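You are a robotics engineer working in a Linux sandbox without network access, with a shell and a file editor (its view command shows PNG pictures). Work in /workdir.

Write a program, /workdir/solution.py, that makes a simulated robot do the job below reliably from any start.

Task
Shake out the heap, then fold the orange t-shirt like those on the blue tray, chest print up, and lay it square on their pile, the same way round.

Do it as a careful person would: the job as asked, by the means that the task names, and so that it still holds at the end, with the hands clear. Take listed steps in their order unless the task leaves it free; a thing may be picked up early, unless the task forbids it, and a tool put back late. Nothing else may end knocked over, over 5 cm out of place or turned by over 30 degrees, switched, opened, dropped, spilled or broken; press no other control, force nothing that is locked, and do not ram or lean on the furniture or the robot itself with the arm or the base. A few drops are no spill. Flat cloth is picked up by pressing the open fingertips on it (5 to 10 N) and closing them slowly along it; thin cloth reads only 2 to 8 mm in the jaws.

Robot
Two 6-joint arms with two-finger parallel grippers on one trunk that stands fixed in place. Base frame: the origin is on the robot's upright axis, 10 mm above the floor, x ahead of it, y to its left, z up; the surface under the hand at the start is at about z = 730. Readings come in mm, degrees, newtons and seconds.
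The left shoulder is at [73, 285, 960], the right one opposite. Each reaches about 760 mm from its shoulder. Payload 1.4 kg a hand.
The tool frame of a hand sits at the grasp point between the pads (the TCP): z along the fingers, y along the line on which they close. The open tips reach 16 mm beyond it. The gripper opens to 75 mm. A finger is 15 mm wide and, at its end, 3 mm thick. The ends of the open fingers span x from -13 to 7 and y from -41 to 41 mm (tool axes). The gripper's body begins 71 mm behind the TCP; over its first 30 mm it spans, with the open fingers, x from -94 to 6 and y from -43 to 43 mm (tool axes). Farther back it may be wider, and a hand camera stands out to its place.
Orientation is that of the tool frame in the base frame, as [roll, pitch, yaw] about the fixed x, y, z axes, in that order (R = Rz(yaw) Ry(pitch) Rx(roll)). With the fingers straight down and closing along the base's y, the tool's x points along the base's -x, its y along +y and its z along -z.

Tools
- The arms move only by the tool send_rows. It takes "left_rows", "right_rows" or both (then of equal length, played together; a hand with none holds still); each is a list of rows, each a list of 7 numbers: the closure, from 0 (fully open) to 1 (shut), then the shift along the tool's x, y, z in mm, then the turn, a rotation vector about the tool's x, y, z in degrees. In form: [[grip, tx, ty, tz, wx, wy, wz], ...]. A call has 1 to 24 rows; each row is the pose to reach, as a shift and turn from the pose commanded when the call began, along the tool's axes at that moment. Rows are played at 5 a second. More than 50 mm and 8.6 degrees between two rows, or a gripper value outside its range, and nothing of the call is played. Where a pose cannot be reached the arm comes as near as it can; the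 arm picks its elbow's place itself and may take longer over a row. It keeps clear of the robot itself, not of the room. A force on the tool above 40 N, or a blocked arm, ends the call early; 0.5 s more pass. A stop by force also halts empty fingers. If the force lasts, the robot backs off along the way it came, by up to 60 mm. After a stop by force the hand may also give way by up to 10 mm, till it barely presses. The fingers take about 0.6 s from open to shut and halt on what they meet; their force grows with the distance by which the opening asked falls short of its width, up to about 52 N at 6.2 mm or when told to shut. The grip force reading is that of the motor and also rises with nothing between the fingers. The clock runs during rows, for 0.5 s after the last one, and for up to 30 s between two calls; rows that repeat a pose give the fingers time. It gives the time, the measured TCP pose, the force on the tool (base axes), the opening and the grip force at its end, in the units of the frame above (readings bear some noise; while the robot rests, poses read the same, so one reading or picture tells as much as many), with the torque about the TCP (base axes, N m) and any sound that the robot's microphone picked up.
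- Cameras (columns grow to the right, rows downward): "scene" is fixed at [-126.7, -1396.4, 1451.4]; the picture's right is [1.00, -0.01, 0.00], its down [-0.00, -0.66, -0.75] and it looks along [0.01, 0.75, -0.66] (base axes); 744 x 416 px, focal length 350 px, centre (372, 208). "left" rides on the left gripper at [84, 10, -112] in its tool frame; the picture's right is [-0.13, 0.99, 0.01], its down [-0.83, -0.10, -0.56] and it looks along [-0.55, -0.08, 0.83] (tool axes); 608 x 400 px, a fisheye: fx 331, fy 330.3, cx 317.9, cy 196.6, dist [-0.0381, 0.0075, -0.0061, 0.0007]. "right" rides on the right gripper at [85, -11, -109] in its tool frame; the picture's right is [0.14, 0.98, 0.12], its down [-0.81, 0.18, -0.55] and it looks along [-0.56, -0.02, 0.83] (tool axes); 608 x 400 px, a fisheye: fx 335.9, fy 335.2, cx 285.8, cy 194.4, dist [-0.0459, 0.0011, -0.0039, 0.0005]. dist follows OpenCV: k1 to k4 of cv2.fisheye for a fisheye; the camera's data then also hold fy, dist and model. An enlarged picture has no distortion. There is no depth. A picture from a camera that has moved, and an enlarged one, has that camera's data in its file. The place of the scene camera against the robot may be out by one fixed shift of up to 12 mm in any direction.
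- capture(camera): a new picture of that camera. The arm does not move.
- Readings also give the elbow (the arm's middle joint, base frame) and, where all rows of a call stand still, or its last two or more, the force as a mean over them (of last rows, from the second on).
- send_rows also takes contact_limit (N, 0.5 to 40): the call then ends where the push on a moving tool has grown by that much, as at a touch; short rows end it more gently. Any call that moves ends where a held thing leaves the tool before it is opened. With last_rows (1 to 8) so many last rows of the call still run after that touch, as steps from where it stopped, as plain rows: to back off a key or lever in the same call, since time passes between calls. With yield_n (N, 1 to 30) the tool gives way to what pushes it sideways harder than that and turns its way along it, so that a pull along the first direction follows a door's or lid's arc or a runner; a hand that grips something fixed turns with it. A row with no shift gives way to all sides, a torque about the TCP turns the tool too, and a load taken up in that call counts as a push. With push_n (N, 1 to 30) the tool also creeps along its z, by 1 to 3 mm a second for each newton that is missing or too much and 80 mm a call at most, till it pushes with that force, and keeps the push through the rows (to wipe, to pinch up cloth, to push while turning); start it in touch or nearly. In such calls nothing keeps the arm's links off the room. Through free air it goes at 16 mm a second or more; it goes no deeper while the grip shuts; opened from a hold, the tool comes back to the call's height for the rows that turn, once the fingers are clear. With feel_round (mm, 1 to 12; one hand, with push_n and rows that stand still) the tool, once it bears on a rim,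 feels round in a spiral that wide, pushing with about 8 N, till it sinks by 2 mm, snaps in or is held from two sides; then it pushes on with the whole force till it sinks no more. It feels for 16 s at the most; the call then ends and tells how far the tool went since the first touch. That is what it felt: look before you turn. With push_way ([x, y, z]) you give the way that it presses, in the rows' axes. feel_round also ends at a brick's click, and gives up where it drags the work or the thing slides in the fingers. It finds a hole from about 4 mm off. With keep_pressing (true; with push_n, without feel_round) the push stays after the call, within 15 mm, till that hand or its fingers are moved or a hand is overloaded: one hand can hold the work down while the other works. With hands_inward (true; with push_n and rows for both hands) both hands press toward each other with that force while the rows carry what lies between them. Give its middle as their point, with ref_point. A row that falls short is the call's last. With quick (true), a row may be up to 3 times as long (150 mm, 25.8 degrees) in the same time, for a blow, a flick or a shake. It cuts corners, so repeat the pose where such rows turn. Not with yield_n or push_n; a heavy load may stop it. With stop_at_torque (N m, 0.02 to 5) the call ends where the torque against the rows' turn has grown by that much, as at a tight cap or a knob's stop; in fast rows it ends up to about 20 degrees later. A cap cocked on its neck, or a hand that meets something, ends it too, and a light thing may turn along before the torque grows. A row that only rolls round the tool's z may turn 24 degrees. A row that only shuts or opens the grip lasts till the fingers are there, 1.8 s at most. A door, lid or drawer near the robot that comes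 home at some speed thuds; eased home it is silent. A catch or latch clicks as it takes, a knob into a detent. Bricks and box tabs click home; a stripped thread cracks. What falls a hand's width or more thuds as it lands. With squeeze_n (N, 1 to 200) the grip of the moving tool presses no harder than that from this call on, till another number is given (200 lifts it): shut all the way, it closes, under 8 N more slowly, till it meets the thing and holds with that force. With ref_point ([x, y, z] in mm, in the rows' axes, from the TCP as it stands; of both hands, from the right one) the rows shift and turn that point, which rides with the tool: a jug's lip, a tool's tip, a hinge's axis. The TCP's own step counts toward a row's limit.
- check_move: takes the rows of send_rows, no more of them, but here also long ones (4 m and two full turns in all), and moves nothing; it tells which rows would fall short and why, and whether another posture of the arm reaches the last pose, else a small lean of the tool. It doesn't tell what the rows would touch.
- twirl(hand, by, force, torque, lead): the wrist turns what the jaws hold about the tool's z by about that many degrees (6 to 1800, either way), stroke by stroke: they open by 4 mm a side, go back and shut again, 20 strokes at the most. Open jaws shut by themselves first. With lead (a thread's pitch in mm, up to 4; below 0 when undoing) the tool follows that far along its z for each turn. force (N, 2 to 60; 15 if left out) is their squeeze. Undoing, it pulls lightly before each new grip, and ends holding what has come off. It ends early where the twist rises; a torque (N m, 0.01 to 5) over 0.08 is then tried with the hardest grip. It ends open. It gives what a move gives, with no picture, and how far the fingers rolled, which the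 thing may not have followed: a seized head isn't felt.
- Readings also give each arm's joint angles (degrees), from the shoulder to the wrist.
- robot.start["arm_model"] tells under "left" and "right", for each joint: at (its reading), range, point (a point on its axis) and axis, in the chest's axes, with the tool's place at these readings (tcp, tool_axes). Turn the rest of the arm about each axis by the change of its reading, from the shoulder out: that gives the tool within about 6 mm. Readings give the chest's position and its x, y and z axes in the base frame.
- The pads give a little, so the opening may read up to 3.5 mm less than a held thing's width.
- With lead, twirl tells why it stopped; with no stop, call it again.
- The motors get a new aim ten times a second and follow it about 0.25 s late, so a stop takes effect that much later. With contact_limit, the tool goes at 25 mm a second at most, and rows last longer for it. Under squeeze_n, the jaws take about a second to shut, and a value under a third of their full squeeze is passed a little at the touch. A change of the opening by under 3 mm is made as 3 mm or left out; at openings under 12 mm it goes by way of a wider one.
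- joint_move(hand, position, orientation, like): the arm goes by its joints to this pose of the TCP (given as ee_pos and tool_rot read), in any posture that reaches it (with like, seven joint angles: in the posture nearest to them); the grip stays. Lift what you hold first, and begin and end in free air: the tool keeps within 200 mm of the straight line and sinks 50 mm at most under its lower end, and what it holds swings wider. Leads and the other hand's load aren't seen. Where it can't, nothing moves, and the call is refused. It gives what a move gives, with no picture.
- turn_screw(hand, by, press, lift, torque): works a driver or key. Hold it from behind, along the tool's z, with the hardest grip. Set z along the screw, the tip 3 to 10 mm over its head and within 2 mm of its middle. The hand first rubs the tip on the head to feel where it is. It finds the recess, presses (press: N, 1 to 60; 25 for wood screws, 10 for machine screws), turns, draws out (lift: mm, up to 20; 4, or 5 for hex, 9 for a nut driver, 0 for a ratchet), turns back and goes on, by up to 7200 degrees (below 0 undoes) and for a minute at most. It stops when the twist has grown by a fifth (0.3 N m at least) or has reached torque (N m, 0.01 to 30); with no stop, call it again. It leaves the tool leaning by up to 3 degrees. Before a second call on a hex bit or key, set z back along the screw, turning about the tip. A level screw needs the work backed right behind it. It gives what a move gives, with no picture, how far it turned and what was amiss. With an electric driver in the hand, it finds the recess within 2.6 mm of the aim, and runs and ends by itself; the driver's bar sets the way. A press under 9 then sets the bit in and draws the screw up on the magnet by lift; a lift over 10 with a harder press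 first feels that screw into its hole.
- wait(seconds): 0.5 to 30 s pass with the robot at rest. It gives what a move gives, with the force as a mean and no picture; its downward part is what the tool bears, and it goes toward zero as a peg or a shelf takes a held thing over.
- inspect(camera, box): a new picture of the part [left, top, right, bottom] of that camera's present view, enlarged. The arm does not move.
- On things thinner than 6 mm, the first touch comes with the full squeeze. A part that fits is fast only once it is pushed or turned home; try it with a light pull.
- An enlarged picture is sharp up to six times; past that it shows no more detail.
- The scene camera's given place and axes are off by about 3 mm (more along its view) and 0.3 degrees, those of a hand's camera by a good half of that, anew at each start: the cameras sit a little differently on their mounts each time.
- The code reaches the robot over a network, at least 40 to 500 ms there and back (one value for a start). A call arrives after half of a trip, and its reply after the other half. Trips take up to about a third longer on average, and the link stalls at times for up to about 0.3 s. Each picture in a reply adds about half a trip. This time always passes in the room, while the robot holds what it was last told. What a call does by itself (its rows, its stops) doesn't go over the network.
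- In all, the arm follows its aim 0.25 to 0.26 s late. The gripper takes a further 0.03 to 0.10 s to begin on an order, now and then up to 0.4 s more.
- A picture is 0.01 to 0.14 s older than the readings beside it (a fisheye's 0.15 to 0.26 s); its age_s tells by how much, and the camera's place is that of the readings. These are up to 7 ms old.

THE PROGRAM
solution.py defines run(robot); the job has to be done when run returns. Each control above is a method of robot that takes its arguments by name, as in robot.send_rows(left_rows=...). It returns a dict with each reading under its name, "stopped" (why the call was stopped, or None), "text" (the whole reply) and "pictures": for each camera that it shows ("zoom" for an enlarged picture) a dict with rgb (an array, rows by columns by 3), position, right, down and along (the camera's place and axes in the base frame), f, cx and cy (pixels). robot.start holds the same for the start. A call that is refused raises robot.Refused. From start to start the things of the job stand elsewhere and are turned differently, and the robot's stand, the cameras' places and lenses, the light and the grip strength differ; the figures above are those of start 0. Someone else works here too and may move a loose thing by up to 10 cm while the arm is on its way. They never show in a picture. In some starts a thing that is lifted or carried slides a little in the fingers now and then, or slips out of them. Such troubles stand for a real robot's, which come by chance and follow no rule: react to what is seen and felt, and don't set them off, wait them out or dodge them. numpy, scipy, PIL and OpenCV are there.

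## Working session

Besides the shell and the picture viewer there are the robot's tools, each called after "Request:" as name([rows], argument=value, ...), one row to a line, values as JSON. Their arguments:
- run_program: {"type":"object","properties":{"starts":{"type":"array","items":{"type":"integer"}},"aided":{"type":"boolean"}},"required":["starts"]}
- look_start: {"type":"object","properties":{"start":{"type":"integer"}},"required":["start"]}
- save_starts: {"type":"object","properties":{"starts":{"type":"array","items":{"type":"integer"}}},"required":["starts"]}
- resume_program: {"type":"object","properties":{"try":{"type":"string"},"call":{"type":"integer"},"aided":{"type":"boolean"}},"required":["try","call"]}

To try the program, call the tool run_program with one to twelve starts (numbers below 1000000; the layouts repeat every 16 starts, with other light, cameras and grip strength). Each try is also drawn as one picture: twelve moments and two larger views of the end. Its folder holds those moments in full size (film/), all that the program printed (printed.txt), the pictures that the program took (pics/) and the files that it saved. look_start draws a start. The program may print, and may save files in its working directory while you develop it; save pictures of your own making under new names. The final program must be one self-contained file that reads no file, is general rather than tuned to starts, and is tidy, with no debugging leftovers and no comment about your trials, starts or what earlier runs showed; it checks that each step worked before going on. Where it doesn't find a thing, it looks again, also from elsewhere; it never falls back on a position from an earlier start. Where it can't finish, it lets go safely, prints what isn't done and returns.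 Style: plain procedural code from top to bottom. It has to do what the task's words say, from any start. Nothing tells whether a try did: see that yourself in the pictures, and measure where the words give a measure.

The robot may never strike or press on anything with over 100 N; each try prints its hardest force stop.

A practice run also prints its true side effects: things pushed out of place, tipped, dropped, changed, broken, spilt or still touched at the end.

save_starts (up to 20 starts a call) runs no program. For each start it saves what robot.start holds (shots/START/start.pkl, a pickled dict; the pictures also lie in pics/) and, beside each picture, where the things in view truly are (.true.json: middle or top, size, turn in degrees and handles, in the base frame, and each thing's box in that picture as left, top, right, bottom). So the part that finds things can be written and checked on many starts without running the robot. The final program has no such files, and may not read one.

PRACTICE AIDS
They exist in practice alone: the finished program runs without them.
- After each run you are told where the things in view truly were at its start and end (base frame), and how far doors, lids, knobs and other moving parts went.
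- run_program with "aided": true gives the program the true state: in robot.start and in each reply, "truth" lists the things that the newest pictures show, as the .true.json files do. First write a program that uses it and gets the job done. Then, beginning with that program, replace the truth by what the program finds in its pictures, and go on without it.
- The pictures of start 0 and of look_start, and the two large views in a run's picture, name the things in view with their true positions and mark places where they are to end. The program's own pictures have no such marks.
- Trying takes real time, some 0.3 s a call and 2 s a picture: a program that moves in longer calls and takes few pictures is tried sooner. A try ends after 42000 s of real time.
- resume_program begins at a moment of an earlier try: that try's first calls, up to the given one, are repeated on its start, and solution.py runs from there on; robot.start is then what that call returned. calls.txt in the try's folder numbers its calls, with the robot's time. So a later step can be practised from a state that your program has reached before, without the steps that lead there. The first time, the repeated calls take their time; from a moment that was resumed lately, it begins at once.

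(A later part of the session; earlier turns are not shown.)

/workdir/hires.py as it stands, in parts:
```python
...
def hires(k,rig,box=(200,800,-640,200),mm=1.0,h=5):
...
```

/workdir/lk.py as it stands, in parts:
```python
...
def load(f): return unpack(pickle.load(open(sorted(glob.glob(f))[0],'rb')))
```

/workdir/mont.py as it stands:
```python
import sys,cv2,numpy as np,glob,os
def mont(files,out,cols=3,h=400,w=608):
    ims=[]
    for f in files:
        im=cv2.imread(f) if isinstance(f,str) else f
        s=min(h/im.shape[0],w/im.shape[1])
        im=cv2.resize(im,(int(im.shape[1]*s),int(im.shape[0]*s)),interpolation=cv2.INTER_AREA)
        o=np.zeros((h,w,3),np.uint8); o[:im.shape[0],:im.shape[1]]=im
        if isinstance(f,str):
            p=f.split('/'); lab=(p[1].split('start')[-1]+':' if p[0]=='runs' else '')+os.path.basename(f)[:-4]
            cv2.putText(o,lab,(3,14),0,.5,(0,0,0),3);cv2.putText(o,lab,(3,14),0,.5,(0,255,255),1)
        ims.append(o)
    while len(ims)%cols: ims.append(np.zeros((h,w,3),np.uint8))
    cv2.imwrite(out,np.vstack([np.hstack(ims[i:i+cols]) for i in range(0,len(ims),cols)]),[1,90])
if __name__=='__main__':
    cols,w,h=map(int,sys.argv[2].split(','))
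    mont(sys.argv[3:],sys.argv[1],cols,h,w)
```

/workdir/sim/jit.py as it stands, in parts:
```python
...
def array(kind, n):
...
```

View /workdir/start0/pics/000_scene.png

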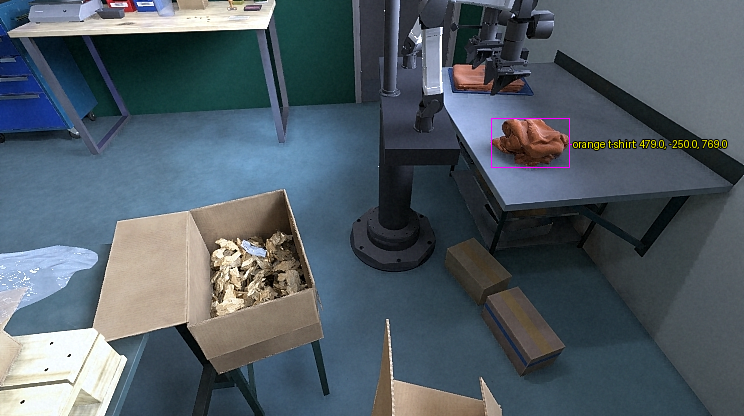

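```bash
cd /workdir && cat vw.py t8.py t9.py; sed -n 220,400p sim/bot.py; cat sim/m1.py sim/two.sh
```

```text
"""vw.py run starts cols mm [k numbers]: looks of real runs from above, with true corners and the pinches that followed"""
import sys,re
from hires import *
from mont import mont
run,starts,cols,mm=sys.argv[1],sys.argv[2].split(','),int(sys.argv[3]),float(sys.argv[4]);want=sys.argv[5:]
box=eval(S.os.environ.get('BOX','(150,820,-680,260)'));ims=[]
px=lambda p:(int((box[3]-p[1])/mm),int((box[1]-p[0])/mm))
for n in starts:
    d=f'runs/{run}_start{n}';rig=load(d+'/k00_rig.pkl');log=open(d+'/log.txt').read()
    for f in sorted(glob.glob(d+'/k*_look.pkl')):
        i=int(re.search(r'/k(\d+)',f)[1])
        if want and str(i) not in want and f'{n}:{i}' not in want:continue
        k=load(f);im=hires(k,rig,box,mm/2,float(S.os.environ.get('H',5)));im=cv2.resize(im,None,fx=.5,fy=.5,interpolation=cv2.INTER_AREA)
        t=k['truth'].get('orange t-shirt')
        if t and 'own_corners' in t:
            for p,c in zip(t['own_corners']+[t['neck']],[(0,0,255),(0,255,255),(0,255,0),(255,255,0),(255,0,255)]):cv2.circle(im,px(p),4,c,1)
        m=re.search(rf'LOOK {i}\n(?:(?!LOOK).)*?PLAN (\w+)[^\[]*\[([^\]]*)\]',log,re.S)
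        if m:
            for p in np.array(m[2].split(),float).reshape(-1,3):cv2.drawMarker(im,px(p),(255,255,255),0,9,1)
        cv2.putText(im,f'{n}:{i} {m[1] if m else ""}',(3,12),0,.45,(0,255,255),1);ims.append(im)
mont(ims,'v/m.jpg',cols,*ims[0].shape[:2])
# cache real sights after two-hand lays
from lk import *
import solution as S,re,sys
out=[]
for d in sorted(glob.glob('runs/008_start*'))+['runs/006_start0','runs/006_start1']:
    rig=load(d+'/k00_rig.pkl');fs=sorted(glob.glob(d+'/k*.pkl'))
    for a,b,f in zip(fs,fs[1:],fs[2:]):
        if 'taut' in a and 'snap' in b and 'snap' not in f:
            k=load(f);r=dict(rig);s=S.read_table(r,k['views']);del s['views']
            if s['shirt'].sum()>9000:out.append((f[5:8]+':'+re.search(r'start(\d+)/k(\d+)',f).expand(r'\1:\2'),{k:v for k,v in r.items() if k!='reply'},s,k['truth']['orange t-shirt']))
pickle.dump(out,open('v/lays.pkl','wb'));print([(o[0],o[2]['shirt'].sum()*4//1000) for o in out])
import sys,pickle,time,numpy as np,cv2,types
from scipy import optimize
from mont import mont
S=types.ModuleType('S');S.optimize=optimize
for p in 'a_arm b_see c_hand d_find d2'.split():exec(open(f'src/{p}.py').read(),S.__dict__)
np.set_printoptions(precision=0,suppress=True,linewidth=200)
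ims=[]
for name,rig,s,t in pickle.load(open('v/lays.pkl','rb')):
    t0=time.time();fits=S.fit_shirt(rig,s);f=fits[0];x=f.x
    own=np.array(t['own_corners']+[t['neck']])[:,:2]
    def err(x):return min((S.length(S.folded(x[3:],S.put(x[:3],np.array([[-200,665],[200,665],[350,193],[-350,193],[0,14]])*[m,1]))-own) for m in(1,-1)),key=sum)
    print(name,round(time.time()-t0,1),'share',round((abs(f.fun[:-len(S.OUTLINE)])<14).mean(),2),err(x),[(round(g.cost/len(g.fun)),int(err(g.x).mean())) for g in fits])
    im=s['rgb'][...,::-1].copy()
    cv2.polylines(im,[S.to_map(S.folded(x[3:],S.put(x[:3],S.OUTLINE))).astype(np.int32)],True,(0,255,0))
    for p,c in zip(own,[(0,0,255),(0,255,255),(0,255,0),(255,255,0),(255,0,255)]):cv2.circle(im,S.to_map(p).astype(int),4,c,1)
    im=im[130:480,240:700].copy();cv2.putText(im,name,(3,14),0,.6,(0,255,255),1);ims.append(im)
mont(ims,'v/m.jpg',5,266,350)
        tried = set()
        for k, rows in enumerate(track):
            for j, h in enumerate(HANDS):
                g = s.grip.get(h)
                row = rows[j]
                if g is None:
                    if cand[k, j] and h not in tried:
                        tried.add(h); s.attach(h, row)
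                    continue
                g['top'] = max(g['top'], row[12])
                if row[12] < g['top'] - 0.25 or (s.slip and row[2] > 80 and s.rng.random() < s.slip * C.FRAME):
                    del s.grip[h]; s.off[h] = np.zeros(3); s.regrip()
                    continue
                share = min(max((row[12] - g['c0']) / (0.95 - g['c0']), 0), 1)
                tip = row[:3] + s.off[h]
                if tip[2] > g['floor'] + 20:
                    g['floor'] = 2.0; g['lifted'] = 1
                tip[2] = max(tip[2], g['floor'])
                goal = (g['b'] if share == 1 else g['a'] + share * (g['b'] - g['a'])) @ row[3:12].reshape(3, 3).T + tip
                v = g['v']
                goal[:, 2] += max(((C.PLD[v] - (C.PLANE[v, :3] * goal).sum(1)) * (C.PLANE[v, 2] > 0.5)).max() + min(g['age'] * 2, 1) * g['lifted'] * 7, 0)
                goal = C.P[v, :3] + np.clip(goal - C.P[v, :3], -4, 4)
                C.GV[g['at'], :3] = (goal - C.P[g['v'], :3]) / C.SUB
                ey = row[4:12:3]; sk = g['sk']
                y = (C.P[sk, :3] + 0.006 * (C.V[sk, :3] - C.V[v[0], :3]) - tip) @ ey
                C.V[sk, :3] -= np.outer(np.sign(y) * np.clip((np.abs(y) - g['gap'] - (1 - share) * (g['half'] + 12)) * 60, 0, 400), ey)
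                force = C.GF[g['at'], :3].sum(0) * (C.MASS / C.DT ** 2 / C.SUB / 1000); C.GF[g['at']] = 0
                g['vel'] += C.FRAME * (force * 1000 - 200 * s.off[h] - 30 * g['vel']) / 1.5
                s.off[h] = s.off[h] + C.FRAME * g['vel']
                s.awake = 1.3
            if s.awake > 0:
                C.frame(); s.awake -= C.FRAME; s.active += C.FRAME
                if s.hook:
                    s.hook(s)
                if s.shots and s.active >= s.next_shot:
                    s.next_shot = s.active + s.shots; s.film.append(C.side(extra=s.extra, **s.view))

    def capture(s, camera, box=None):
        h = camera
        cam = dict(s.start['pictures'][h])
        true = cam
        if h != 'scene':
            (p0, R0), (p, R) = s.mount[h], A.read_pose(s.reply(), h)
            cam['position'] = p + R @ R0.T @ (cam['position'] - p0)
            for a in ('right', 'down', 'along'):
                cam[a] = R @ R0.T @ cam[a]
            if box is not None:
                cam = {k: cam[k] for k in ('position', 'right', 'down', 'along')}
                cam.update(f=520.8, cx=347.9, cy=413.6, rgb=np.zeros((608, 608, 3)))
            q = A.inverse(h, p, R)
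            true = A.true_camera(dict(hand=h, cam=cam, read=(p, R), q=q, torque=A.gravity_torque(*A.forward(h, q)[1:])), s.true['errors'][h])
        proj = lambda p: np.c_[A.project(true, p + s.O), (p + s.O - true['position']) @ true['along']]
        cam['rgb'] = cv2.GaussianBlur(C.draw(proj, *cam['rgb'].shape[1::-1], s.extra), (0, 0), 0.7)
        return dict(pictures={h if box is None else 'zoom': cam})

    def inspect(s, camera, box):
        return s.capture(camera, box)

    def top(s, label='', marks=True):
        im = C.top(extra=s.extra, w=500)
        px = lambda p: (int((450 - p[1]) / 2), int((450 - p[0]) / 2))
        cv2.polylines(im, [np.array([px(p - s.O[:2]) for p in s.base['table']])], True, (60, 60, 60), 1)
        if marks:
            for k, c in zip(KEYS.values(), [(255, 0, 0), (255, 255, 0), (0, 255, 0), (0, 255, 255), (255, 255, 255), (255, 255, 255), (255, 0, 255)]):
                cv2.circle(im, px(C.P[k]), 4, c, 1)
        cv2.putText(im, label, (4, 14), 0, .5, (0, 255, 255), 1)
        return im


def short_errors(kind, e, tb):
    import traceback
    print('ERR', repr(e)[:300], [f'{os.path.basename(f.filename)}:{f.lineno}' for f in traceback.extract_tb(tb)][-5:])


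sys.excepthook = short_errors


def free(b, path, ridge, pinch=True, release=True, opening=40):
    """hands without arms; path [row, 2, 3] with heights over the table"""
    from scipy.signal import lfilter, bilinear
    path = np.array(path, float) + [0, 0, 3] - b.O * [1, 1, 0]
    ridge = np.broadcast_to(ridge, path.shape[:2])
    idx = [0] * 5 * pinch + list(range(len(path))) + [-1] * 2 * release
    c = np.ones(len(idx))
    if pinch:
        c[:4] = np.linspace(1 - opening / 75, 1, 4)
    if release:
        c[-1] = 0.4
    keys = np.concatenate([path[idx], A.attitude(ridge[idx], 0).reshape(-1, 2, 9), np.repeat(c[:, None, None], 2, 1)], 2).transpose(1, 0, 2)
    times = np.arange(len(idx)) * 0.2
    t = np.arange(0, times[-1] + 0.8, C.FRAME)
    track = np.array([[np.interp(t - 0.1, times, c - c[0]) for c in k.T] for k in keys])
    b.run((lfilter(*bilinear([225], [1, 24, 225], 1 / C.FRAME), track) + keys[:, 0, :, None]).transpose(2, 0, 1))
import time,sys
from bot import *
from mont import mont
import traceback
S=program('a_arm','b_see','c_hand','d_find','e_unfold','f_fold','g_main')
np.set_printoptions(precision=0,suppress=True,linewidth=200)
for k,v in os.environ.items():
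    if k.startswith('S_'):setattr(S,k[2:],eval(v))
S.note=lambda *a:print(*[str(x)[-200:] for x in a],flush=True);S.traceback=traceback
pc=S.plan_carry
def spy(*a,**k):
    p=pc(*a,**k);name=traceback.extract_stack()[-3].name
    if p['room'].min()<3 or name in('fold_in_half','lay_on_pile','job'):print('plan',name,len(p['path']),round(p['cost']),p['room'].min().round(),p['room'].argmin(),p['angles'][4].ravel(),p['angles'][-5].ravel(),np.abs(np.diff(p['angles'],axis=0)).max().round())
    return p
S.plan_carry=spy
lt=S.look_at_table
def look(rig):
    s=lt(rig);c=b.points().mean(0);ims.append(b.close(c,f'{seed} {C.crossings()} {b.active:.0f}',1.9 if np.ptp(b.points(),axis=0).max()>480 else 1.2));C.PAR[6]=9
    np.save(f'data/s{C.NV}_{seed}_{len(ims)-n0}.npy',C.P[:,:3]);return s
S.look_at_table=look
st=S.slide_tray
def slide(rig,rows):
    st(rig,rows);a=rows[-1,2]-rows[0,2];T=S.turn(2,a)[:2,:2];room=b.base['room']
    room[7:9]=rows[-1,:2]+T@(room[7:9]-rows[0,:2]);room[9]+=a;b.pile[:2]=rows[-1,:2]+T@(b.pile[:2]-rows[0,:2]);b.pile_yaw+=a;b.world()
S.slide_tray=slide
ims=[]
for seed in map(int,sys.argv[2:]):
    n0=len(ims);b=Bot(seed);b.heap();rig=b.rig(S)
    S.job(rig)
    while len(ims)%9:ims.append(ims[0]*0)
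    mont(ims,sys.argv[1],9,178,200)
#!/bin/bash
# two.sh script "seeds a" "seeds b"
cd /workdir/sim; export OMP_NUM_THREADS=1; rm -f /tmp/a.jpg /tmp/b.jpg
env $EA python3 $1 /tmp/a.jpg $2 > /tmp/a.log 2>&1 &
env $EB python3 $1 /tmp/b.jpg $3 > /tmp/b.log 2>&1; wait; cat /tmp/a.log /tmp/b.log; python3 cat.py a b
```

```bash
cd /workdir && export OMP_NUM_THREADS=1 && python3 t9.py 2>&1 | tail -20
```

```text
008:0:05 0.3 share 0.96 [ 22.  34.  35. 132.  15.] [(5, 47), (5, 70), (5, 69), (13, 373), (13, 310), (13, 327)]
008:1:05 0.3 share 0.81 [589. 492. 539.  94. 536.] [(37, 450), (37, 450), (43, 116), (43, 112), (43, 106), (45, 453)]
008:1:09 0.3 share 0.56 [426. 818. 172. 480. 491.] [(58, 477), (58, 477), (62, 488), (62, 489), (65, 124), (66, 126)]
008:1:13 0.3 share 0.86 [66. 87. 24. 39.  8.] [(11, 44), (11, 44), (23, 118), (23, 118), (26, 230), (30, 446)]
008:3:05 0.4 share 0.85 [10. 63. 37. 37. 21.] [(18, 33), (18, 33), (18, 33), (31, 142), (34, 217), (34, 227)]
008:3:08 0.3 share 0.43 [628. 383.  84. 167. 374.] [(72, 327), (72, 241), (73, 344), (74, 363), (74, 324), (77, 365)]
008:3:12 0.3 share 0.65 [505. 334.  31. 431. 221.] [(38, 304), (38, 319), (39, 283), (40, 51), (41, 466), (43, 68)]
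008:3:15 0.3 share 0.59 [533. 382. 371. 416. 331.] [(63, 406), (64, 413), (64, 414), (71, 248), (72, 396), (77, 347)]
008:4:06 0.4 share 0.66 [186.  77.  53. 199.  52.] [(62, 113), (62, 113), (62, 115), (71, 367), (77, 441), (77, 441)]
008:4:10 0.3 share 0.55 [182. 164. 202. 121. 154.] [(64, 164), (64, 164), (68, 157), (70, 89), (78, 394), (84, 437)]
008:4:13 0.3 share 0.57 [583. 868.  20. 286. 490.] [(55, 449), (57, 64), (57, 64), (57, 61), (60, 452), (70, 395)]
008:6:06 0.4 share 0.47 [752. 502. 462. 318. 627.] [(48, 532), (48, 532), (48, 534), (65, 127), (65, 127), (66, 126)]
008:6:09 0.4 share 0.8 [ 50.  61. 203.  46.  43.] [(29, 80), (29, 80), (29, 80), (53, 513), (53, 515), (57, 495)]
008:9:05 0.4 share 0.75 [157.  20.  18.  36.  30.] [(30, 52), (30, 52), (42, 416), (43, 181), (43, 188), (44, 157)]
008:9:11 0.5 share 0.66 [126.  50.  34.  31.  32.] [(36, 54), (36, 54), (46, 134), (47, 165), (49, 430), (50, 191)]
006:0:08 0.7 share 0.9 [183.  45.  32. 295.  82.] [(14, 127), (14, 127), (14, 127), (14, 127), (48, 481), (49, 502)]
006:1:08 0.6 share 0.67 [499. 686. 190. 513. 571.] [(32, 491), (33, 447), (34, 99), (34, 98), (36, 506), (38, 401)]
```

View /workdir/v/m.jpg

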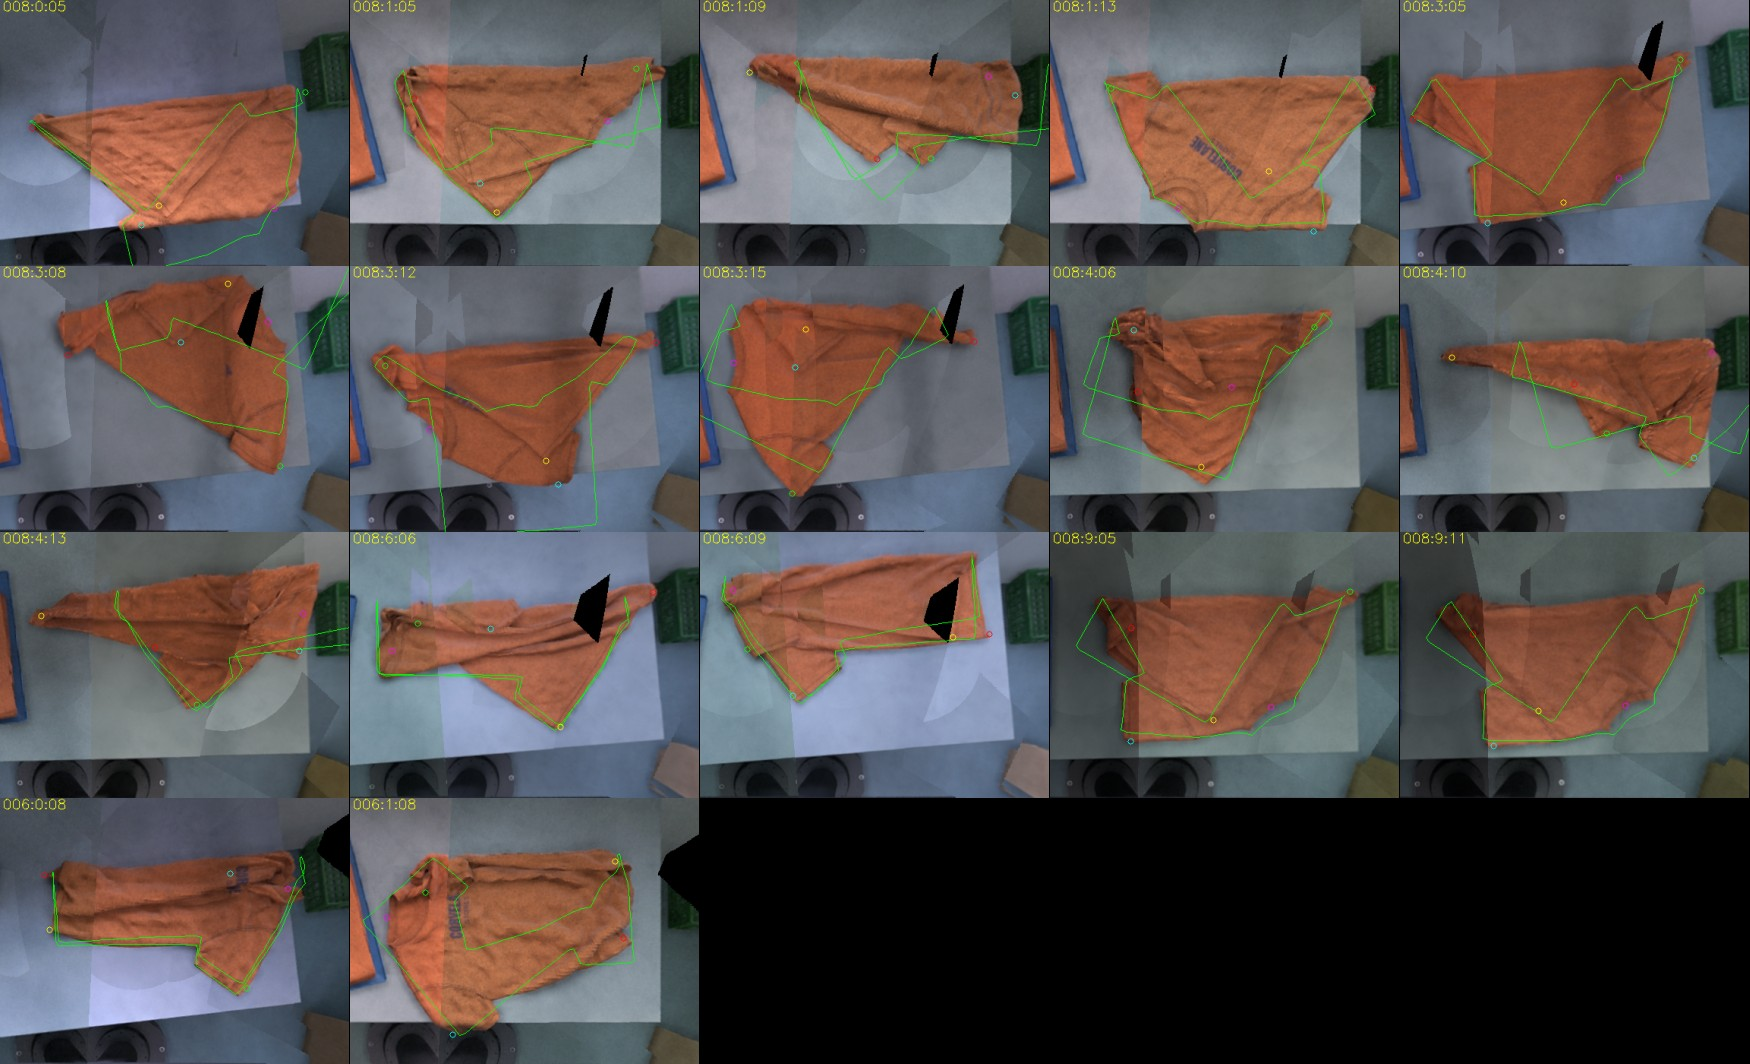

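```bash
cd /workdir && sed -n 11,50p runs/008_start9/log.txt | cut -c1-210; echo; tail -32 runs/008_start9/log.txt | cut -c1-200; ls -la --time-style=full-iso runs/009_start4 runs/010_start9 | cut -c30-100
```

```text
[34.9 +6.4 w4/53] send_rows n4 Q  l: [ 445.8  316.  1163. ] F[-1.3 -0.5 -1. ] g0.0/41.9 r: [ 444.  -311.2 1168.2] F[-1.  -0.2 -1.3] g0.0/41.9
[38.5 +3.6 w1/59] send_rows n4 Q  l: [ 437.9  221.8 1179.6] F[1.1 0.6 1.4] g0.0/41.4 r: [ 435.7 -219.9 1181.4] F[ 0.4 -0.5 -0.6] g0.0/41.6
[42.4 +3.9 w1/65] send_rows n4 Q  l: [ 408.   156.4 1230.3] F[0.9 0.7 0.4] g0.0/41.7 r: [ 408.4 -156.2 1230.6] F[ 0.3 -0.1  0.6] g0.0/41.3
LOOK 1
STATE None None [0. 0. 0. 0. 0. 0. 0. 0. 0.] 283.1083796173616 19
PLAN shake_out 36 317 7.0 15 [ 357.6 -369.   734.1] [-25.5   1.8   0. ] [604.9 115.3 759.1] [19.  44.7 20.9]
[48.2 +5.8 w2/74] send_rows n7 Q  l: [ 312.4  330.7 1203.8] F[1.2 0.  3.1] g0.0/41.6 r: [ 387.8 -373.5  918.4] F[-0.5  0.5 -0.1] g49.7/0.1
[51.9 +3.7 w113/187] send_rows n13 Q  r: [ 366.8 -366.4  754.8] F[ 0.1  1.4 11.1] g3.6/14.9
[57.6 +5.7 w196/383] send_rows n24 Q  r: [ 474.8 -194.2 1084.7] F[ 2.5 -0.1  1. ] g3.2/13.2
[59.6 +2.0 w69/452] send_rows n5 Q  r: [601.1 106.9 771. ] F[-7.8 -4.8  1.6] g3.2/13.0
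[62.5 +2.9 w90/543] send_rows n7 Q  r: [576.5  91.6 952.6] F[7.4 3.1 0.9] g36.0/0.0
[65.7 +3.2 w2/545] send_rows n11 Q  l: [ 441.9  320.  1162.9] F[-0.6  0.9 -1.1] g0.0/42.2 r: [ 442.3 -314.2 1165.1] F[-2.4 -0.3 -3.7] g0.0/41.7
[69.4 +3.7 w1/552] send_rows n4 Q  l: [ 433.9  225.6 1178.8] F[ 0.4  0.4 -0.4] g0.0/41.8 r: [ 432.5 -224.3 1183. ] F[-2.6  0.3 -2.3] g0.0/41.9
[73.1 +3.7 w1/559] send_rows n4 Q  l: [ 407.6  159.1 1231.6] F[-0.1 -0.6 -0.5] g0.0/41.5 r: [ 406.2 -156.1 1234.8] F[ 0.  -0.4  0.5] g0.0/42.3
LOOK 2
STATE one None [0. 0. 0. 0. 0. 0. 0. 0. 0.] 641.1589075159695 0
PLAN shake_by_ends 16 123 8.0 11 [ 605.5   90.   734.1  435.1 -477.2  734.1] [-139.9  -21.4    0.1   64.6   -0.8   -0. ] [ 335.5   89.7 1314.1  350.5 -502.5 1314.1] [-109.3   -2.1   63.    75.6   -4.8  -58.6]
[81.1 +8.0 w4/570] send_rows n18 Q  l: [578.7  96.1 924.3] F[-7.1  5.6 -1.4] g50.4/0.2 r: [ 445.5 -478.7  921.4] F[-0.9  1.5  0.3] g49.7/0.1
[84.6 +3.5 w97/666] send_rows n13 Q  l: [603.3  82.5 759.1] F[-1.2  0.7  5.4] g4.7/55.5 r: [ 436.8 -477.3  751.7] F[-4.3  2.1  7.9] g4.3/56.1
[87.0 +2.4 w115/781] send_rows n7 Q  l: [ 321.7   86.4 1317.4] F[ 1.6 -1.6  5.4] g4.3/56.4 r: [ 343.1 -496.1 1320.6] F[ 0.3  2.  -4.3] g4.3/56.1
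[88.5 +1.5 w56/838] send_rows n2   l: [ 319.3  108.1 1317.1] F[-0.5  0.2 -3.7] g4.3/55.8 r: [ 344.6 -541.7 1321.8] F[1.3 0.9 1.9] g4.3/56.1
[89.8 +1.3 w60/898] send_rows n2   l: [ 320.9   90.7 1315.9] F[ 0.  -8.4  3.6] g4.3/56.3 r: [ 352.6 -603.9 1324.6] F[ 0.2  6.2 -0.6] g4.3/55.7
SNAP 3 taut [ 334.3   85.  1304.   362.5 -608.1 1312. ]
PLAN shake_and_lay 31 254 3.0 11 [ 334.9  113.5 1314.1  352.1 -568.  1314.1] [-101.     1.7   66.    74.     4.4  -68.8] [ 629.8  121.   762.1  647.  -560.5  762.1] [-90.    6.6  19.1  83.9  -4.3 -24.1]
[97.3 +7.5 w220/1170] send_rows n24 Q  l: [573.7 108.  788.4] F[-6.1  1.2  0.9] g4.3/56.1 r: [ 596.3 -555.4  775.2] F[-7.5  4.1  0.5] g4.0/55.7
[98.6 +1.3 w46/1216] send_rows n2 Q  l: [623.3 107.6 784.9] F[-9.8  1.5  0.7] g4.3/56.0 r: [ 644.9 -553.7  776.5] F[ 1.6  0.9 -0.3] g4.0/56.2
SNAP 4 down [ 627.9  105.8  764.8  646.5 -553.2  760.1]
[102.7 +4.1 w82/1342] send_rows n7 Q  l: [604.1 129.3 948.9] F[ 6.6 -2.6  1.6] g36.4/0.1 r: [ 619.6 -548.4  951.9] F[ 6.3 -2.2  1.6] g36.0/0.1
[106.5 +3.8 w5/1347] send_rows n15 Q  l: [ 448.6  312.7 1163.2] F[-0.1  0.6 -1.2] g0.0/40.8 r: [ 448.2 -315.2 1163.7] F[-1.5 -0.5 -1.6] g0.0/41.9
[110.3 +3.8 w2/1354] send_rows n4 Q  l: [ 437.9  221.3 1180.3] F[-1.6 -0.4 -2.8] g0.0/40.7 r: [ 437.2 -222.4 1181.2] F[-0.3  0.2 -0.9] g0.0/42.0
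[114.2 +3.9 w2/1360] send_rows n4 Q  l: [ 408.9  156.4 1229.4] F[-0.6 -1.7 -1.6] g0.0/40.2 r: [ 408.7 -157.1 1235.1] F[ 0.1 -0.5  1.7] g0.0/41.3
LOOK 5
STATE ends [ 360.7 -342.4   39.1    1. ] [82.3 99.1 99.1 93.1 93.8 33.1 41.5 12.9  0. ] 616.4101036196585 0
PLAN shake_by_side 16 191 3.0 4 [ 646.1   98.1  734.1  325.  -181.5  734.1] [-142.8  -37.2    0.2   45.9   -0.6   -0. ] [ 337.6    6.4 1359.1  348.3 -419.2 1314.1] [-116.9  -18.9   73.2   79.7   -5.5  -58.5]
[122.8 +8.6 w4/1371] send_rows n19 Q  l: [610.5 103.  924.3] F[-7.4  7.4 -1.2] g49.7/0.1 r: [ 350.6 -168.1  918.6] F[1.  0.  0.5] g50.4/0.2
[126.3 +3.5 w114/1486] send_rows n13 Q  l: [639.2  86.2 762.7] F[-3.   1.9  7.5] g4.7/55.8 r: [ 334.  -177.7  752.3] F[-0.3 -0.5  9.7] g4.0/18.0
[128.6 +2.3 w94/1579] send_rows n7 Q  l: [ 318.9    0.9 1364.8] F[ 0.   0.4 -2.3] g4.0/56.0 r: [ 342.2 -410.9 1319.9] F[-0.3  1.7 -3.1] g3.6/16.3
[130.0 +1.4 w54/1633] send_rows n2 Q  l: [ 318.9   34.3 1353.5] F[-0.1 -4.7 -4.9] g4.0/55.8 r: [ 344.6 -454.3 1321.4] F[ 1.   9.2 -3.1] g3.6/16.6
SNAP 6 taut [ 333.4   26.5 1343.6  352.  -457.6 1308.8]
PLAN shake_and_lay 34 225 5.0 24 [ 336.3   54.8 1359.1  348.3 -417.6 1314.1] [-108.5  -14.8   72.9   79.    -2.9  -60.3] [ 631.7   62.3  757.6  738.2 -407.7  762.1] [-94.2   3.1  32.8  92.5  -3.4 -36.9]


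[249.5 +1.3 w40/3850] send_rows n2   l: [ 433.7   -6.2 1009.3] F[-1.3  0.   0.4] g4.0/56.3 r: [ 447.5 -331.3 1075.4] F[ 5.2 -0.7  2.7] g4.0/13.9
[251.0 +1.5 w46/3896] send_rows n3 Q  l: [436.8  -9.9 860.2] F[ 3.2 -3.7  0.3] g4.0/55.7 r: [ 442.5 -330.2  859.4] F[ 3.4 -0.6 -1.2] g4.0/13.8
[252.7 +1.7 w32/3928] send_rows n3   l: [436.5  -9.  859.7] F[-1.5  0.2 -0.1] g44.6/0.0 r: [ 443.1 -330.3  861.1] F[ 1.4 -0.9  0. ] g44.6/0.1
[253.9 +1.2 w22/3950] send_rows n2 Q  l: [448.7 -16.7 992.5] F[-0.2  0.6 -1.5] g44.6/0.0 r: [ 460.4 -331.   956.5] F[-0.8 -0.2 -2.5] g44.6/0.1
[256.6 +2.7 w13/3964] send_rows n9 Q  l: [ 439.1  317.4 1160.3] F[-0.5  0.4 -1.4] g0.0/37.4 r: [ 444.6 -314.3 1166.3] F[3.2 1.2 3.4] g0.0/40.4
[260.4 +3.8 w1/3970] send_rows n4 Q  l: [ 431.4  224.9 1180.9] F[ 1.  -0.2 -0.1] g0.0/37.2 r: [ 438.4 -221.7 1179.5] F[0.7 0.4 1.6] g0.0/41.1
[264.0 +3.6 w1/3976] send_rows n4 Q  l: [ 406.1  158.8 1233.1] F[ 1.4 -0.7  0.6] g0.0/37.1 r: [ 408.  -156.6 1231.3] F[0.7 0.4 0.8] g0.0/40.9
LOOK 13
TRAY [612.7 236.   -0.6] [523.8 185.6 -20.7] [524.5 393.3] -0.6350281053525691
PLAN job 16 10 8.0 4 [612.7 236.  737.1] [-0.7 16.4 -0. ] [523.8 185.6 737.1] [-20.6   6.5   0.5]
[271.3 +7.3 w3/3987] send_rows n9 Q  l: [521.7 248.8 873.9] F[-7.4  1.5  0.2] g25.9/0.1 r: [ 316.2 -322.2 1204.9] F[0.3 0.6 0.6] g0.0/40.2
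[273.9 +2.6 w12/3999] send_rows n9 Q  l: [612.  238.1 760.7] F[-4.8 -0.2  3.1] g2.5/55.9
[276.3 +2.4 w24/4024] send_rows n7   l: [553.7 199.8 761.6] F[5.3 2.5 2. ] g2.9/55.9
SNAP 14 down [ 556.3  196.3  743.2  321.6 -321.5 1191. ]
[279.7 +3.4 w15/4047] send_rows n7 Q  l: [519.7 193.3 919.8] F[-6.3  1.1 -1.9] g22.0/0.0
[282.5 +2.8 w2/4048] send_rows n10 Q  l: [ 440.7  314.5 1158.6] F[ 1.2 -0.1  0.7] g0.0/43.8 r: [ 447.6 -312.6 1169. ] F[0.3 0.2 1.6] g0.0/40.6
[286.3 +3.8 w1/4054] send_rows n4 Q  l: [ 433.2  224.7 1180.9] F[-4.2 -1.4 -5.1] g0.0/42.9 r: [ 437.8 -221.8 1181.6] F[ 0.3  1.1 -0.3] g0.0/40.2
[290.2 +3.9 w1/4059] send_rows n4 Q  l: [ 404.9  157.  1229.4] F[-0.8  0.3 -0.9] g0.0/42.9 r: [ 410.5 -155.  1232.6] F[0.1 0.1 0.7] g0.0/40.5
LOOK 15
TRAY [496.6 369.9] -10.798828959843073
PLAN job 16 7 9.0 15 [523.8 185.6 737.1] [-20.6   4.4  -0. ] [612.7 236.  737.1] [-0.7 16.4 -2.4]
[296.3 +6.1 w3/4069] send_rows n9 Q  l: [516.7 191.  925.8] F[-4.   2.2 -0.8] g25.9/0.1 r: [ 318.8 -326.9 1205.3] F[1.7 0.9 1.1] g0.0/40.4
[298.9 +2.6 w7/4076] send_rows n9 Q  l: [524.3 187.1 753.1] F[-1.7  0.5  0.6] g0.0/43.1
[301.2 +2.3 w13/4090] send_rows n7   l: [597.6 223.6 754.1] F[-11.4  -1.8   1.7] g0.0/43.1
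SNAP 16 down [ 598.   219.1  735.6  324.1 -326.1 1191.3]
[304.5 +3.3 w11/4104] send_rows n7 Q  l: [524.6 245.8 866.9] F[-2.6  0.  -0.7] g22.0/0.1
[307.4 +2.9 w2/4107] send_rows n10 Q  l: [ 442.1  314.6 1160.4] F[ 0.6 -0.1  1.3] g0.0/43.1 r: [ 446.7 -313.6 1165.2] F[-0.4 -0.7 -1.3] g0.0/39.6
[311.2 +3.8 w1/4114] send_rows n4 Q  l: [ 432.7  225.1 1179.3] F[ 0.7 -0.8  0.3] g0.0/43.2 r: [ 438.6 -222.8 1181.3] F[0.6 1.4 1.8] g0.0/40.7
[315.0 +3.8 w1/4120] send_rows n4 Q  l: [ 406.   160.5 1230.8] F[1.9 0.7 1. ] g0.0/42.6 r: [ 409.7 -155.1 1229.8] F[ 0.7 -0.4  0.6] g0.0/40.5
LOOK 17
TRAY [516.6 394.2] -3.91990912525399


4096 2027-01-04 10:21:19.657130309 +0000 .
4096 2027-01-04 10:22:02.269132106 +0000 ..
1336 1970-01-01 00:00:00.000000000 +0000 calls.txt
4096 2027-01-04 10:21:19.637130308 +0000 film
4598 1970-01-01 00:00:00.000000000 +0000 film.png
2004 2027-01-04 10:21:13.729130059 +0000 log.txt
4096 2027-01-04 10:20:22.912574504 +0000 pics
   0 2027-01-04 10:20:22.881127914 +0000 printed.txt
7366 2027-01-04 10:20:22.537240996 +0000 solution.py



4096 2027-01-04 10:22:22.789132972 +0000 .
4096 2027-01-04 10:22:02.269132106 +0000 ..
 111 1970-01-01 00:00:00.000000000 +0000 calls.txt
4096 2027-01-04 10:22:22.765132971 +0000 film
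9508 1970-01-01 00:00:00.000000000 +0000 film.png
5696 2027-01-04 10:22:16.942877685 +0000 log.txt
4096 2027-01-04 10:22:02.724649845 +0000 pics
   0 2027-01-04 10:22:02.687941489 +0000 printed.txt
7657 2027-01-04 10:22:02.291452546 +0000 solution.py
```

```bash
cd /workdir && python3 - <<'E'
import json,glob,numpy as np
for n in range(16):
    f=glob.glob(f'shots/{n}/**/*scene*.true.json',recursive=True)[0]
    t=json.load(open(f));t=t if isinstance(t,list) else t.get('things',t)
    if n==0:print(json.dumps(t)[:1500])
    print(n,[(o['name'][:14],np.round(o.get('middle',o.get('top',[0]))).tolist(),o.get('turn')) for o in t])
E
cat src/e4.py; cat lk.py hires.py mont.py ed.py
```

```text
[{"name": "orange t-shirt", "centre": [479.0, -250.0, 769.0], "corners": [[432.0, -351.0, 739.0], [590.0, -295.0, 782.0], [542.0, -130.0, 739.0], [352.0, -186.0, 740.0]], "top_z": 846.0, "own_corners": [[434.0, -151.0, 739.0], [470.0, -196.0, 732.0], [372.0, -171.0, 738.0], [547.0, -155.0, 731.0]], "lies_open": 0.13, "neck": [469.0, -351.0, 735.0], "box": [491, 118, 569, 167]}]
0 [('orange t-shirt', [0], None)]
1 [('orange t-shirt', [0], None)]
2 [('orange t-shirt', [0], None), ('folded orange ', [0], None), ('folded orange ', [0], None), ('shirt tray', [0], None)]
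3 [('orange t-shirt', [0], None), ('folded orange ', [0], None), ('folded orange ', [0], None), ('shirt tray', [0], None)]
4 [('orange t-shirt', [0], None)]
5 [('orange t-shirt', [0], None), ('folded orange ', [0], None), ('folded orange ', [0], None), ('shirt tray', [0], None)]
6 [('orange t-shirt', [0], None)]
7 [('orange t-shirt', [0], None), ('folded orange ', [0], None), ('folded orange ', [0], None), ('shirt tray', [0], None)]
8 [('orange t-shirt', [0], None), ('folded orange ', [0], None), ('folded orange ', [0], None), ('shirt tray', [0], None)]
9 [('orange t-shirt', [0], None), ('folded orange ', [0], None), ('folded orange ', [0], None), ('shirt tray', [0], None)]
10 [('orange t-shirt', [0], None), ('folded orange ', [0], None), ('folded orange ', [0], None), ('shirt tray', [0], None)]
11 [('orange t-shirt', [0], None), ('folded orange ', [0], None), ('folded orange ', [0], None), ('shirt tray', [0], None)]
12 [('orange t-shirt', [0], None), ('folded orange ', [0], None), ('folded orange ', [0], None), ('shirt tray', [0], None)]
13 [('orange t-shirt', [0], None), ('folded orange ', [0], None), ('folded orange ', [0], None), ('shirt tray', [0], None)]
14 [('orange t-shirt', [0], None), ('folded orange ', [0], None), ('folded orange ', [0], None), ('shirt tray', [0], None)]
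15 [('orange t-shirt', [0], None), ('folded orange ', [0], None), ('folded orange ', [0], None), ('shirt tray', [0], None)]


def run(robot):
    import sys
    sys.path.insert(0, "/workdir")
    import lk
    rig = new_rig(robot)
    for n, span, raised, shift, held in ((9, 472, [45., 0], 25, [-108.5, -14.8, 72.9, 79., -2.9, -60.3]), (9, 513, [45., 0], 25, [-107.3, -11.6, 72.6, 78., -2.8, -60.4]), (1, 523, [0, 45.], -25, [-102.6, 22.3, 68.1, -99.7, 7.9, 76.8])):
        rig.update({k: v for k, v in lk.load(f"/workdir/runs/008_start{n}/k00_rig.pkl").items() if k not in ("aim", "reply")})
        raised = np.array(raised)
        near = NEAR - abreast(rig, 0, 0, span)[:, 0].min()
        way = [(near + share * (90 - near), height) for share, height in SHAKE] + [(near + share * (480 - near), height) for share, height in LAY]
        plan = plan_carry(rig, HANDS, np.array([abreast(rig, x, height + raised, span, shift) for x, height in way]), rig["table_yaw"] + 90, held=np.reshape(held, (2, 3)))
        Q = np.array([[motor_joints(rig, h, plan["path"][k, i], attitude(*plan["angles"][k, i])) for i, h in enumerate(HANDS)] for k in range(4, 18)])
        try:
            travel(rig, {h: np.r_[Q[0, i], 1] for i, h in enumerate(HANDS)})
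            follow(rig, plan, slice(4, 18))
        except Trouble:
            pass
        note("CHECK", [l for l in rig["reply"]["text"].splitlines() if "reach" in l or "short" in l], [k for k in rig["reply"] if not k.startswith(("left_", "right_"))], rig["reply"]["left_joint angles"], rig["reply"]["right_joint angles"])
        for q in Q[2:9]:
            note("CHECK", q.ravel().round(), forward("left", q[0])[2][2:5].ravel().round())
import pickle,cv2,numpy as np,glob
def unpack(o):
    if isinstance(o,dict): return {k:unpack(v) for k,v in o.items()}
    if isinstance(o,list): return [unpack(v) for v in o]
    if isinstance(o,tuple) and len(o)==3 and isinstance(o[0],str) and o[0]=='png': return cv2.imdecode(o[1],-1).astype(o[2])
    return o
def load(f): return unpack(pickle.load(open(sorted(glob.glob(f))[0],'rb')))
from lk import *
import solution as S
def hires(k,rig,box=(200,800,-640,200),mm=1.0,h=5):
    X,Y=np.meshgrid(np.arange(box[1],box[0],-mm),np.arange(box[3],box[2],-mm),indexing='ij')
    P=np.dstack([X,Y,X*0+rig['table_z']+h]);rgb=np.zeros(X.shape+(3,),np.uint8);best=np.zeros(X.shape)
    for v,w in [(v,1) for v in k['views']]+[(v,1.3) for v in k['zooms']]:
        c=S.true_camera(v,rig['errors'][v['hand']]);px=S.project(c,P);f=S.sample(v['free'],px,0)>0
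        worth=f*w*(1.3 if v['hand']=='right' else 1)*(c['position'][2]-P[...,2])/S.length(P-c['position']);m=worth>best
        rgb[m]=S.sample(c['rgb'],px)[m];best=np.maximum(best,worth)
    return rgb[...,::-1].copy()
import sys,cv2,numpy as np,glob,os
def mont(files,out,cols=3,h=400,w=608):
    ims=[]
    for f in files:
        im=cv2.imread(f) if isinstance(f,str) else f
        s=min(h/im.shape[0],w/im.shape[1])
        im=cv2.resize(im,(int(im.shape[1]*s),int(im.shape[0]*s)),interpolation=cv2.INTER_AREA)
        o=np.zeros((h,w,3),np.uint8); o[:im.shape[0],:im.shape[1]]=im
        if isinstance(f,str):
            p=f.split('/'); lab=(p[1].split('start')[-1]+':' if p[0]=='runs' else '')+os.path.basename(f)[:-4]
            cv2.putText(o,lab,(3,14),0,.5,(0,0,0),3);cv2.putText(o,lab,(3,14),0,.5,(0,255,255),1)
        ims.append(o)
    while len(ims)%cols: ims.append(np.zeros((h,w,3),np.uint8))
    cv2.imwrite(out,np.vstack([np.hstack(ims[i:i+cols]) for i in range(0,len(ims),cols)]),[1,90])
if __name__=='__main__':
    cols,w,h=map(int,sys.argv[2].split(','))
    mont(sys.argv[3:],sys.argv[1],cols,h,w)
def sub(f,*pairs):
    f='/workdir/'+(f if '/' in f else f'src/{f}.py');s=open(f).read()
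    for a,b in zip(pairs[::2],pairs[1::2]):
        assert s.count(a)>=1,(f,a)
        s=s.replace(a,b)
    open(f,'w').write(s)
def cut(f,a,b,new):
    f='/workdir/'+(f if '/' in f else f'src/{f}.py');s=open(f).read()
    i=s.index(a);j=s.index(b,i+1) if b else len(s)
    open(f,'w').write(s[:i]+new+s[j:])
```

```bash
cd /workdir && python3 - <<'E'
import json,glob,numpy as np
np.set_printoptions(precision=0,suppress=True,linewidth=200)
for n in range(16):
    T={}
    for f in glob.glob(f'shots/{n}/**/*.true.json',recursive=True):
        for o in json.load(open(f)):T[o['name']]=o
    if n==2:print(json.dumps(T)[:2500])
    p=[v for k,v in T.items() if k.startswith('folded')]
    if p:
        c=np.array(p[0]['corners']);r=np.linalg.norm(c[:,:2]-[60,-300],axis=1)
        d=c[1]-c[0]
        print(n,np.array(p[0]['centre']),np.sort(r),round((np.degrees(np.arctan2(d[1],d[0]))+45)%90-45),list(T))
    else:print(n,list(T))
E
```

```text
Traceback (most recent call last):
  File "<stdin>", line 6, in <module>
TypeError: string indices must be integers, not 'str'
```

```bash
cd /workdir && python3 - <<'E'
import json,glob,numpy as np
np.set_printoptions(precision=0,suppress=True,linewidth=200)
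for n in range(16):
    T={}
    for f in glob.glob(f'shots/{n}/**/*.true.json',recursive=True):
        for o in json.load(open(f))['things']:T[o['name']]=o
    if n==2:print(json.dumps(T)[:2500])
    p=[v for k,v in T.items() if k.startswith('folded')]
    if p:
        c=np.array(p[0]['corners']);r=np.linalg.norm(c[:,:2]-[60,-300],axis=1)
        d=c[1]-c[0]
        print(n,np.array(p[0]['centre']),np.sort(r),round((np.degrees(np.arctan2(d[1],d[0]))+45)%90-45),len(T))
    else:print(n,list(T))
E
```

```text
0 ['orange t-shirt']
1 ['orange t-shirt']
{"orange t-shirt": {"name": "orange t-shirt", "centre": [443.0, -206.0, 769.0], "corners": [[398.0, -341.0, 755.0], [578.0, -243.0, 772.0], [424.0, -60.0, 754.0], [261.0, -199.0, 747.0]], "top_z": 852.0, "own_corners": [[455.0, -157.0, 747.0], [428.0, -265.0, 750.0], [264.0, -199.0, 738.0], [533.0, -177.0, 738.0]], "lies_open": 0.17, "neck": [370.0, -287.0, 739.0], "box": [39, 94, 173, 291]}, "folded orange t-shirt": {"name": "folded orange t-shirt", "centre": [447.0, 372.0, 750.0], "corners": [[575.0, 224.0, 754.0], [609.0, 482.0, 758.0], [325.0, 542.0, 758.0], [240.0, 281.0, 751.0]], "top_z": 760.0, "box": [356, 53, 571, 272]}, "shirt tray": {"name": "shirt tray", "centre": [453.0, 373.0, 743.0], "size": [315.0, 395.0, 12.0], "yaw": -101.0, "tilt": 0, "foot_top_z": [737.0, 749.0], "box": [337, 33, 593, 302]}}
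2 [447. 372. 750.] [608. 735. 883. 955.] -8 3
3 [474. 376. 744.] [574. 821. 832. 988.] 13 3
4 ['orange t-shirt']
5 [508. 324. 744.] [545. 752. 817. 963.] 12 3
6 ['orange t-shirt']
7 [556. 297. 746.] [576. 778. 813. 966.] -5 3
8 [442. 362. 745.] [555. 781. 786. 957.] 7 3
9 [517. 396. 748.] [ 628.  838.  861. 1024.] 4 3
10 [488. 341. 762.] [605. 727. 854. 948.] -12 3
11 [526. 358. 748.] [ 589.  836.  841. 1000.] 7 3
12 [525. 360. 758.] [634. 771. 881. 988.] -11 3
13 [495. 388. 747.] [ 597.  816.  844. 1008.] 10 3
14 [517. 361. 763.] [612. 789. 883. 991.] -4 3
15 [467. 357. 759.] [620. 716. 868. 946.] -14 3
```

```bash
cd /workdir && export OMP_NUM_THREADS=1 && python3 - <<'E'
from hires import *
from mont import mont
ims=[]
for n in (1,3,6,9):
    d=f'runs/008_start{n}';rig=load(d+'/k00_rig.pkl');k=load(d+'/k01_look.pkl');c=k['tray'].mean(0).round()
    im=hires(k,rig,(c[0]-240,c[0]+240,c[1]-220,c[1]+220),0.8,38);ims.append(im)
    print({a:{x:y for x,y in b.items() if x!='box'} for a,b in k['truth'].items() if a.startswith('fold')},rig['table_z'])
mont(ims,'v/m.jpg',4,500,460)
E
```

```text
{'folded orange t-shirt': {'name': 'folded orange t-shirt', 'centre': [512.0, 351.0, 766.0], 'corners': [[373.0, 170.0, 766.0], [696.0, 281.0, 770.0], [603.0, 525.0, 773.0], [322.0, 441.0, 773.0]], 'top_z': 776.0}, 'folded orange t-shirt2': {'name': 'folded orange t-shirt', 'centre': [509.0, 343.0, 747.0], 'corners': [[362.0, 171.0, 747.0], [688.0, 266.0, 751.0], [606.0, 512.0, 755.0], [306.0, 413.0, 748.0]], 'top_z': 757.0}} 731.6864168664113
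{'folded orange t-shirt': {'name': 'folded orange t-shirt', 'centre': [478.0, 383.0, 763.0], 'corners': [[328.0, 212.0, 763.0], [658.0, 303.0, 768.0], [579.0, 552.0, 770.0], [294.0, 485.0, 770.0]], 'top_z': 774.0}, 'folded orange t-shirt2': {'name': 'folded orange t-shirt', 'centre': [474.0, 376.0, 744.0], 'corners': [[317.0, 213.0, 745.0], [649.0, 288.0, 749.0], [582.0, 539.0, 752.0], [296.0, 486.0, 752.0]], 'top_z': 754.0}} 727.1944125576831
{'folded orange t-shirt': {'name': 'folded orange t-shirt', 'centre': [505.0, 413.0, 773.0], 'corners': [[643.0, 273.0, 777.0], [659.0, 534.0, 780.0], [342.0, 554.0, 774.0], [303.0, 307.0, 773.0]], 'top_z': 784.0}, 'folded orange t-shirt2': {'name': 'folded orange t-shirt', 'centre': [498.0, 408.0, 754.0], 'corners': [[629.0, 263.0, 758.0], [657.0, 521.0, 762.0], [343.0, 555.0, 755.0], [293.0, 312.0, 755.0]], 'top_z': 764.0}} 736.4589131522241
{'folded orange t-shirt': {'name': 'folded orange t-shirt', 'centre': [522.0, 402.0, 767.0], 'corners': [[341.0, 264.0, 766.0], [682.0, 288.0, 771.0], [654.0, 548.0, 774.0], [338.0, 514.0, 767.0]], 'top_z': 777.0}, 'folded orange t-shirt2': {'name': 'folded orange t-shirt', 'centre': [517.0, 396.0, 748.0], 'corners': [[670.0, 275.0, 752.0], [654.0, 534.0, 756.0], [339.0, 515.0, 748.0], [331.0, 267.0, 748.0]], 'top_z': 757.0}} 731.0618740046211
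```

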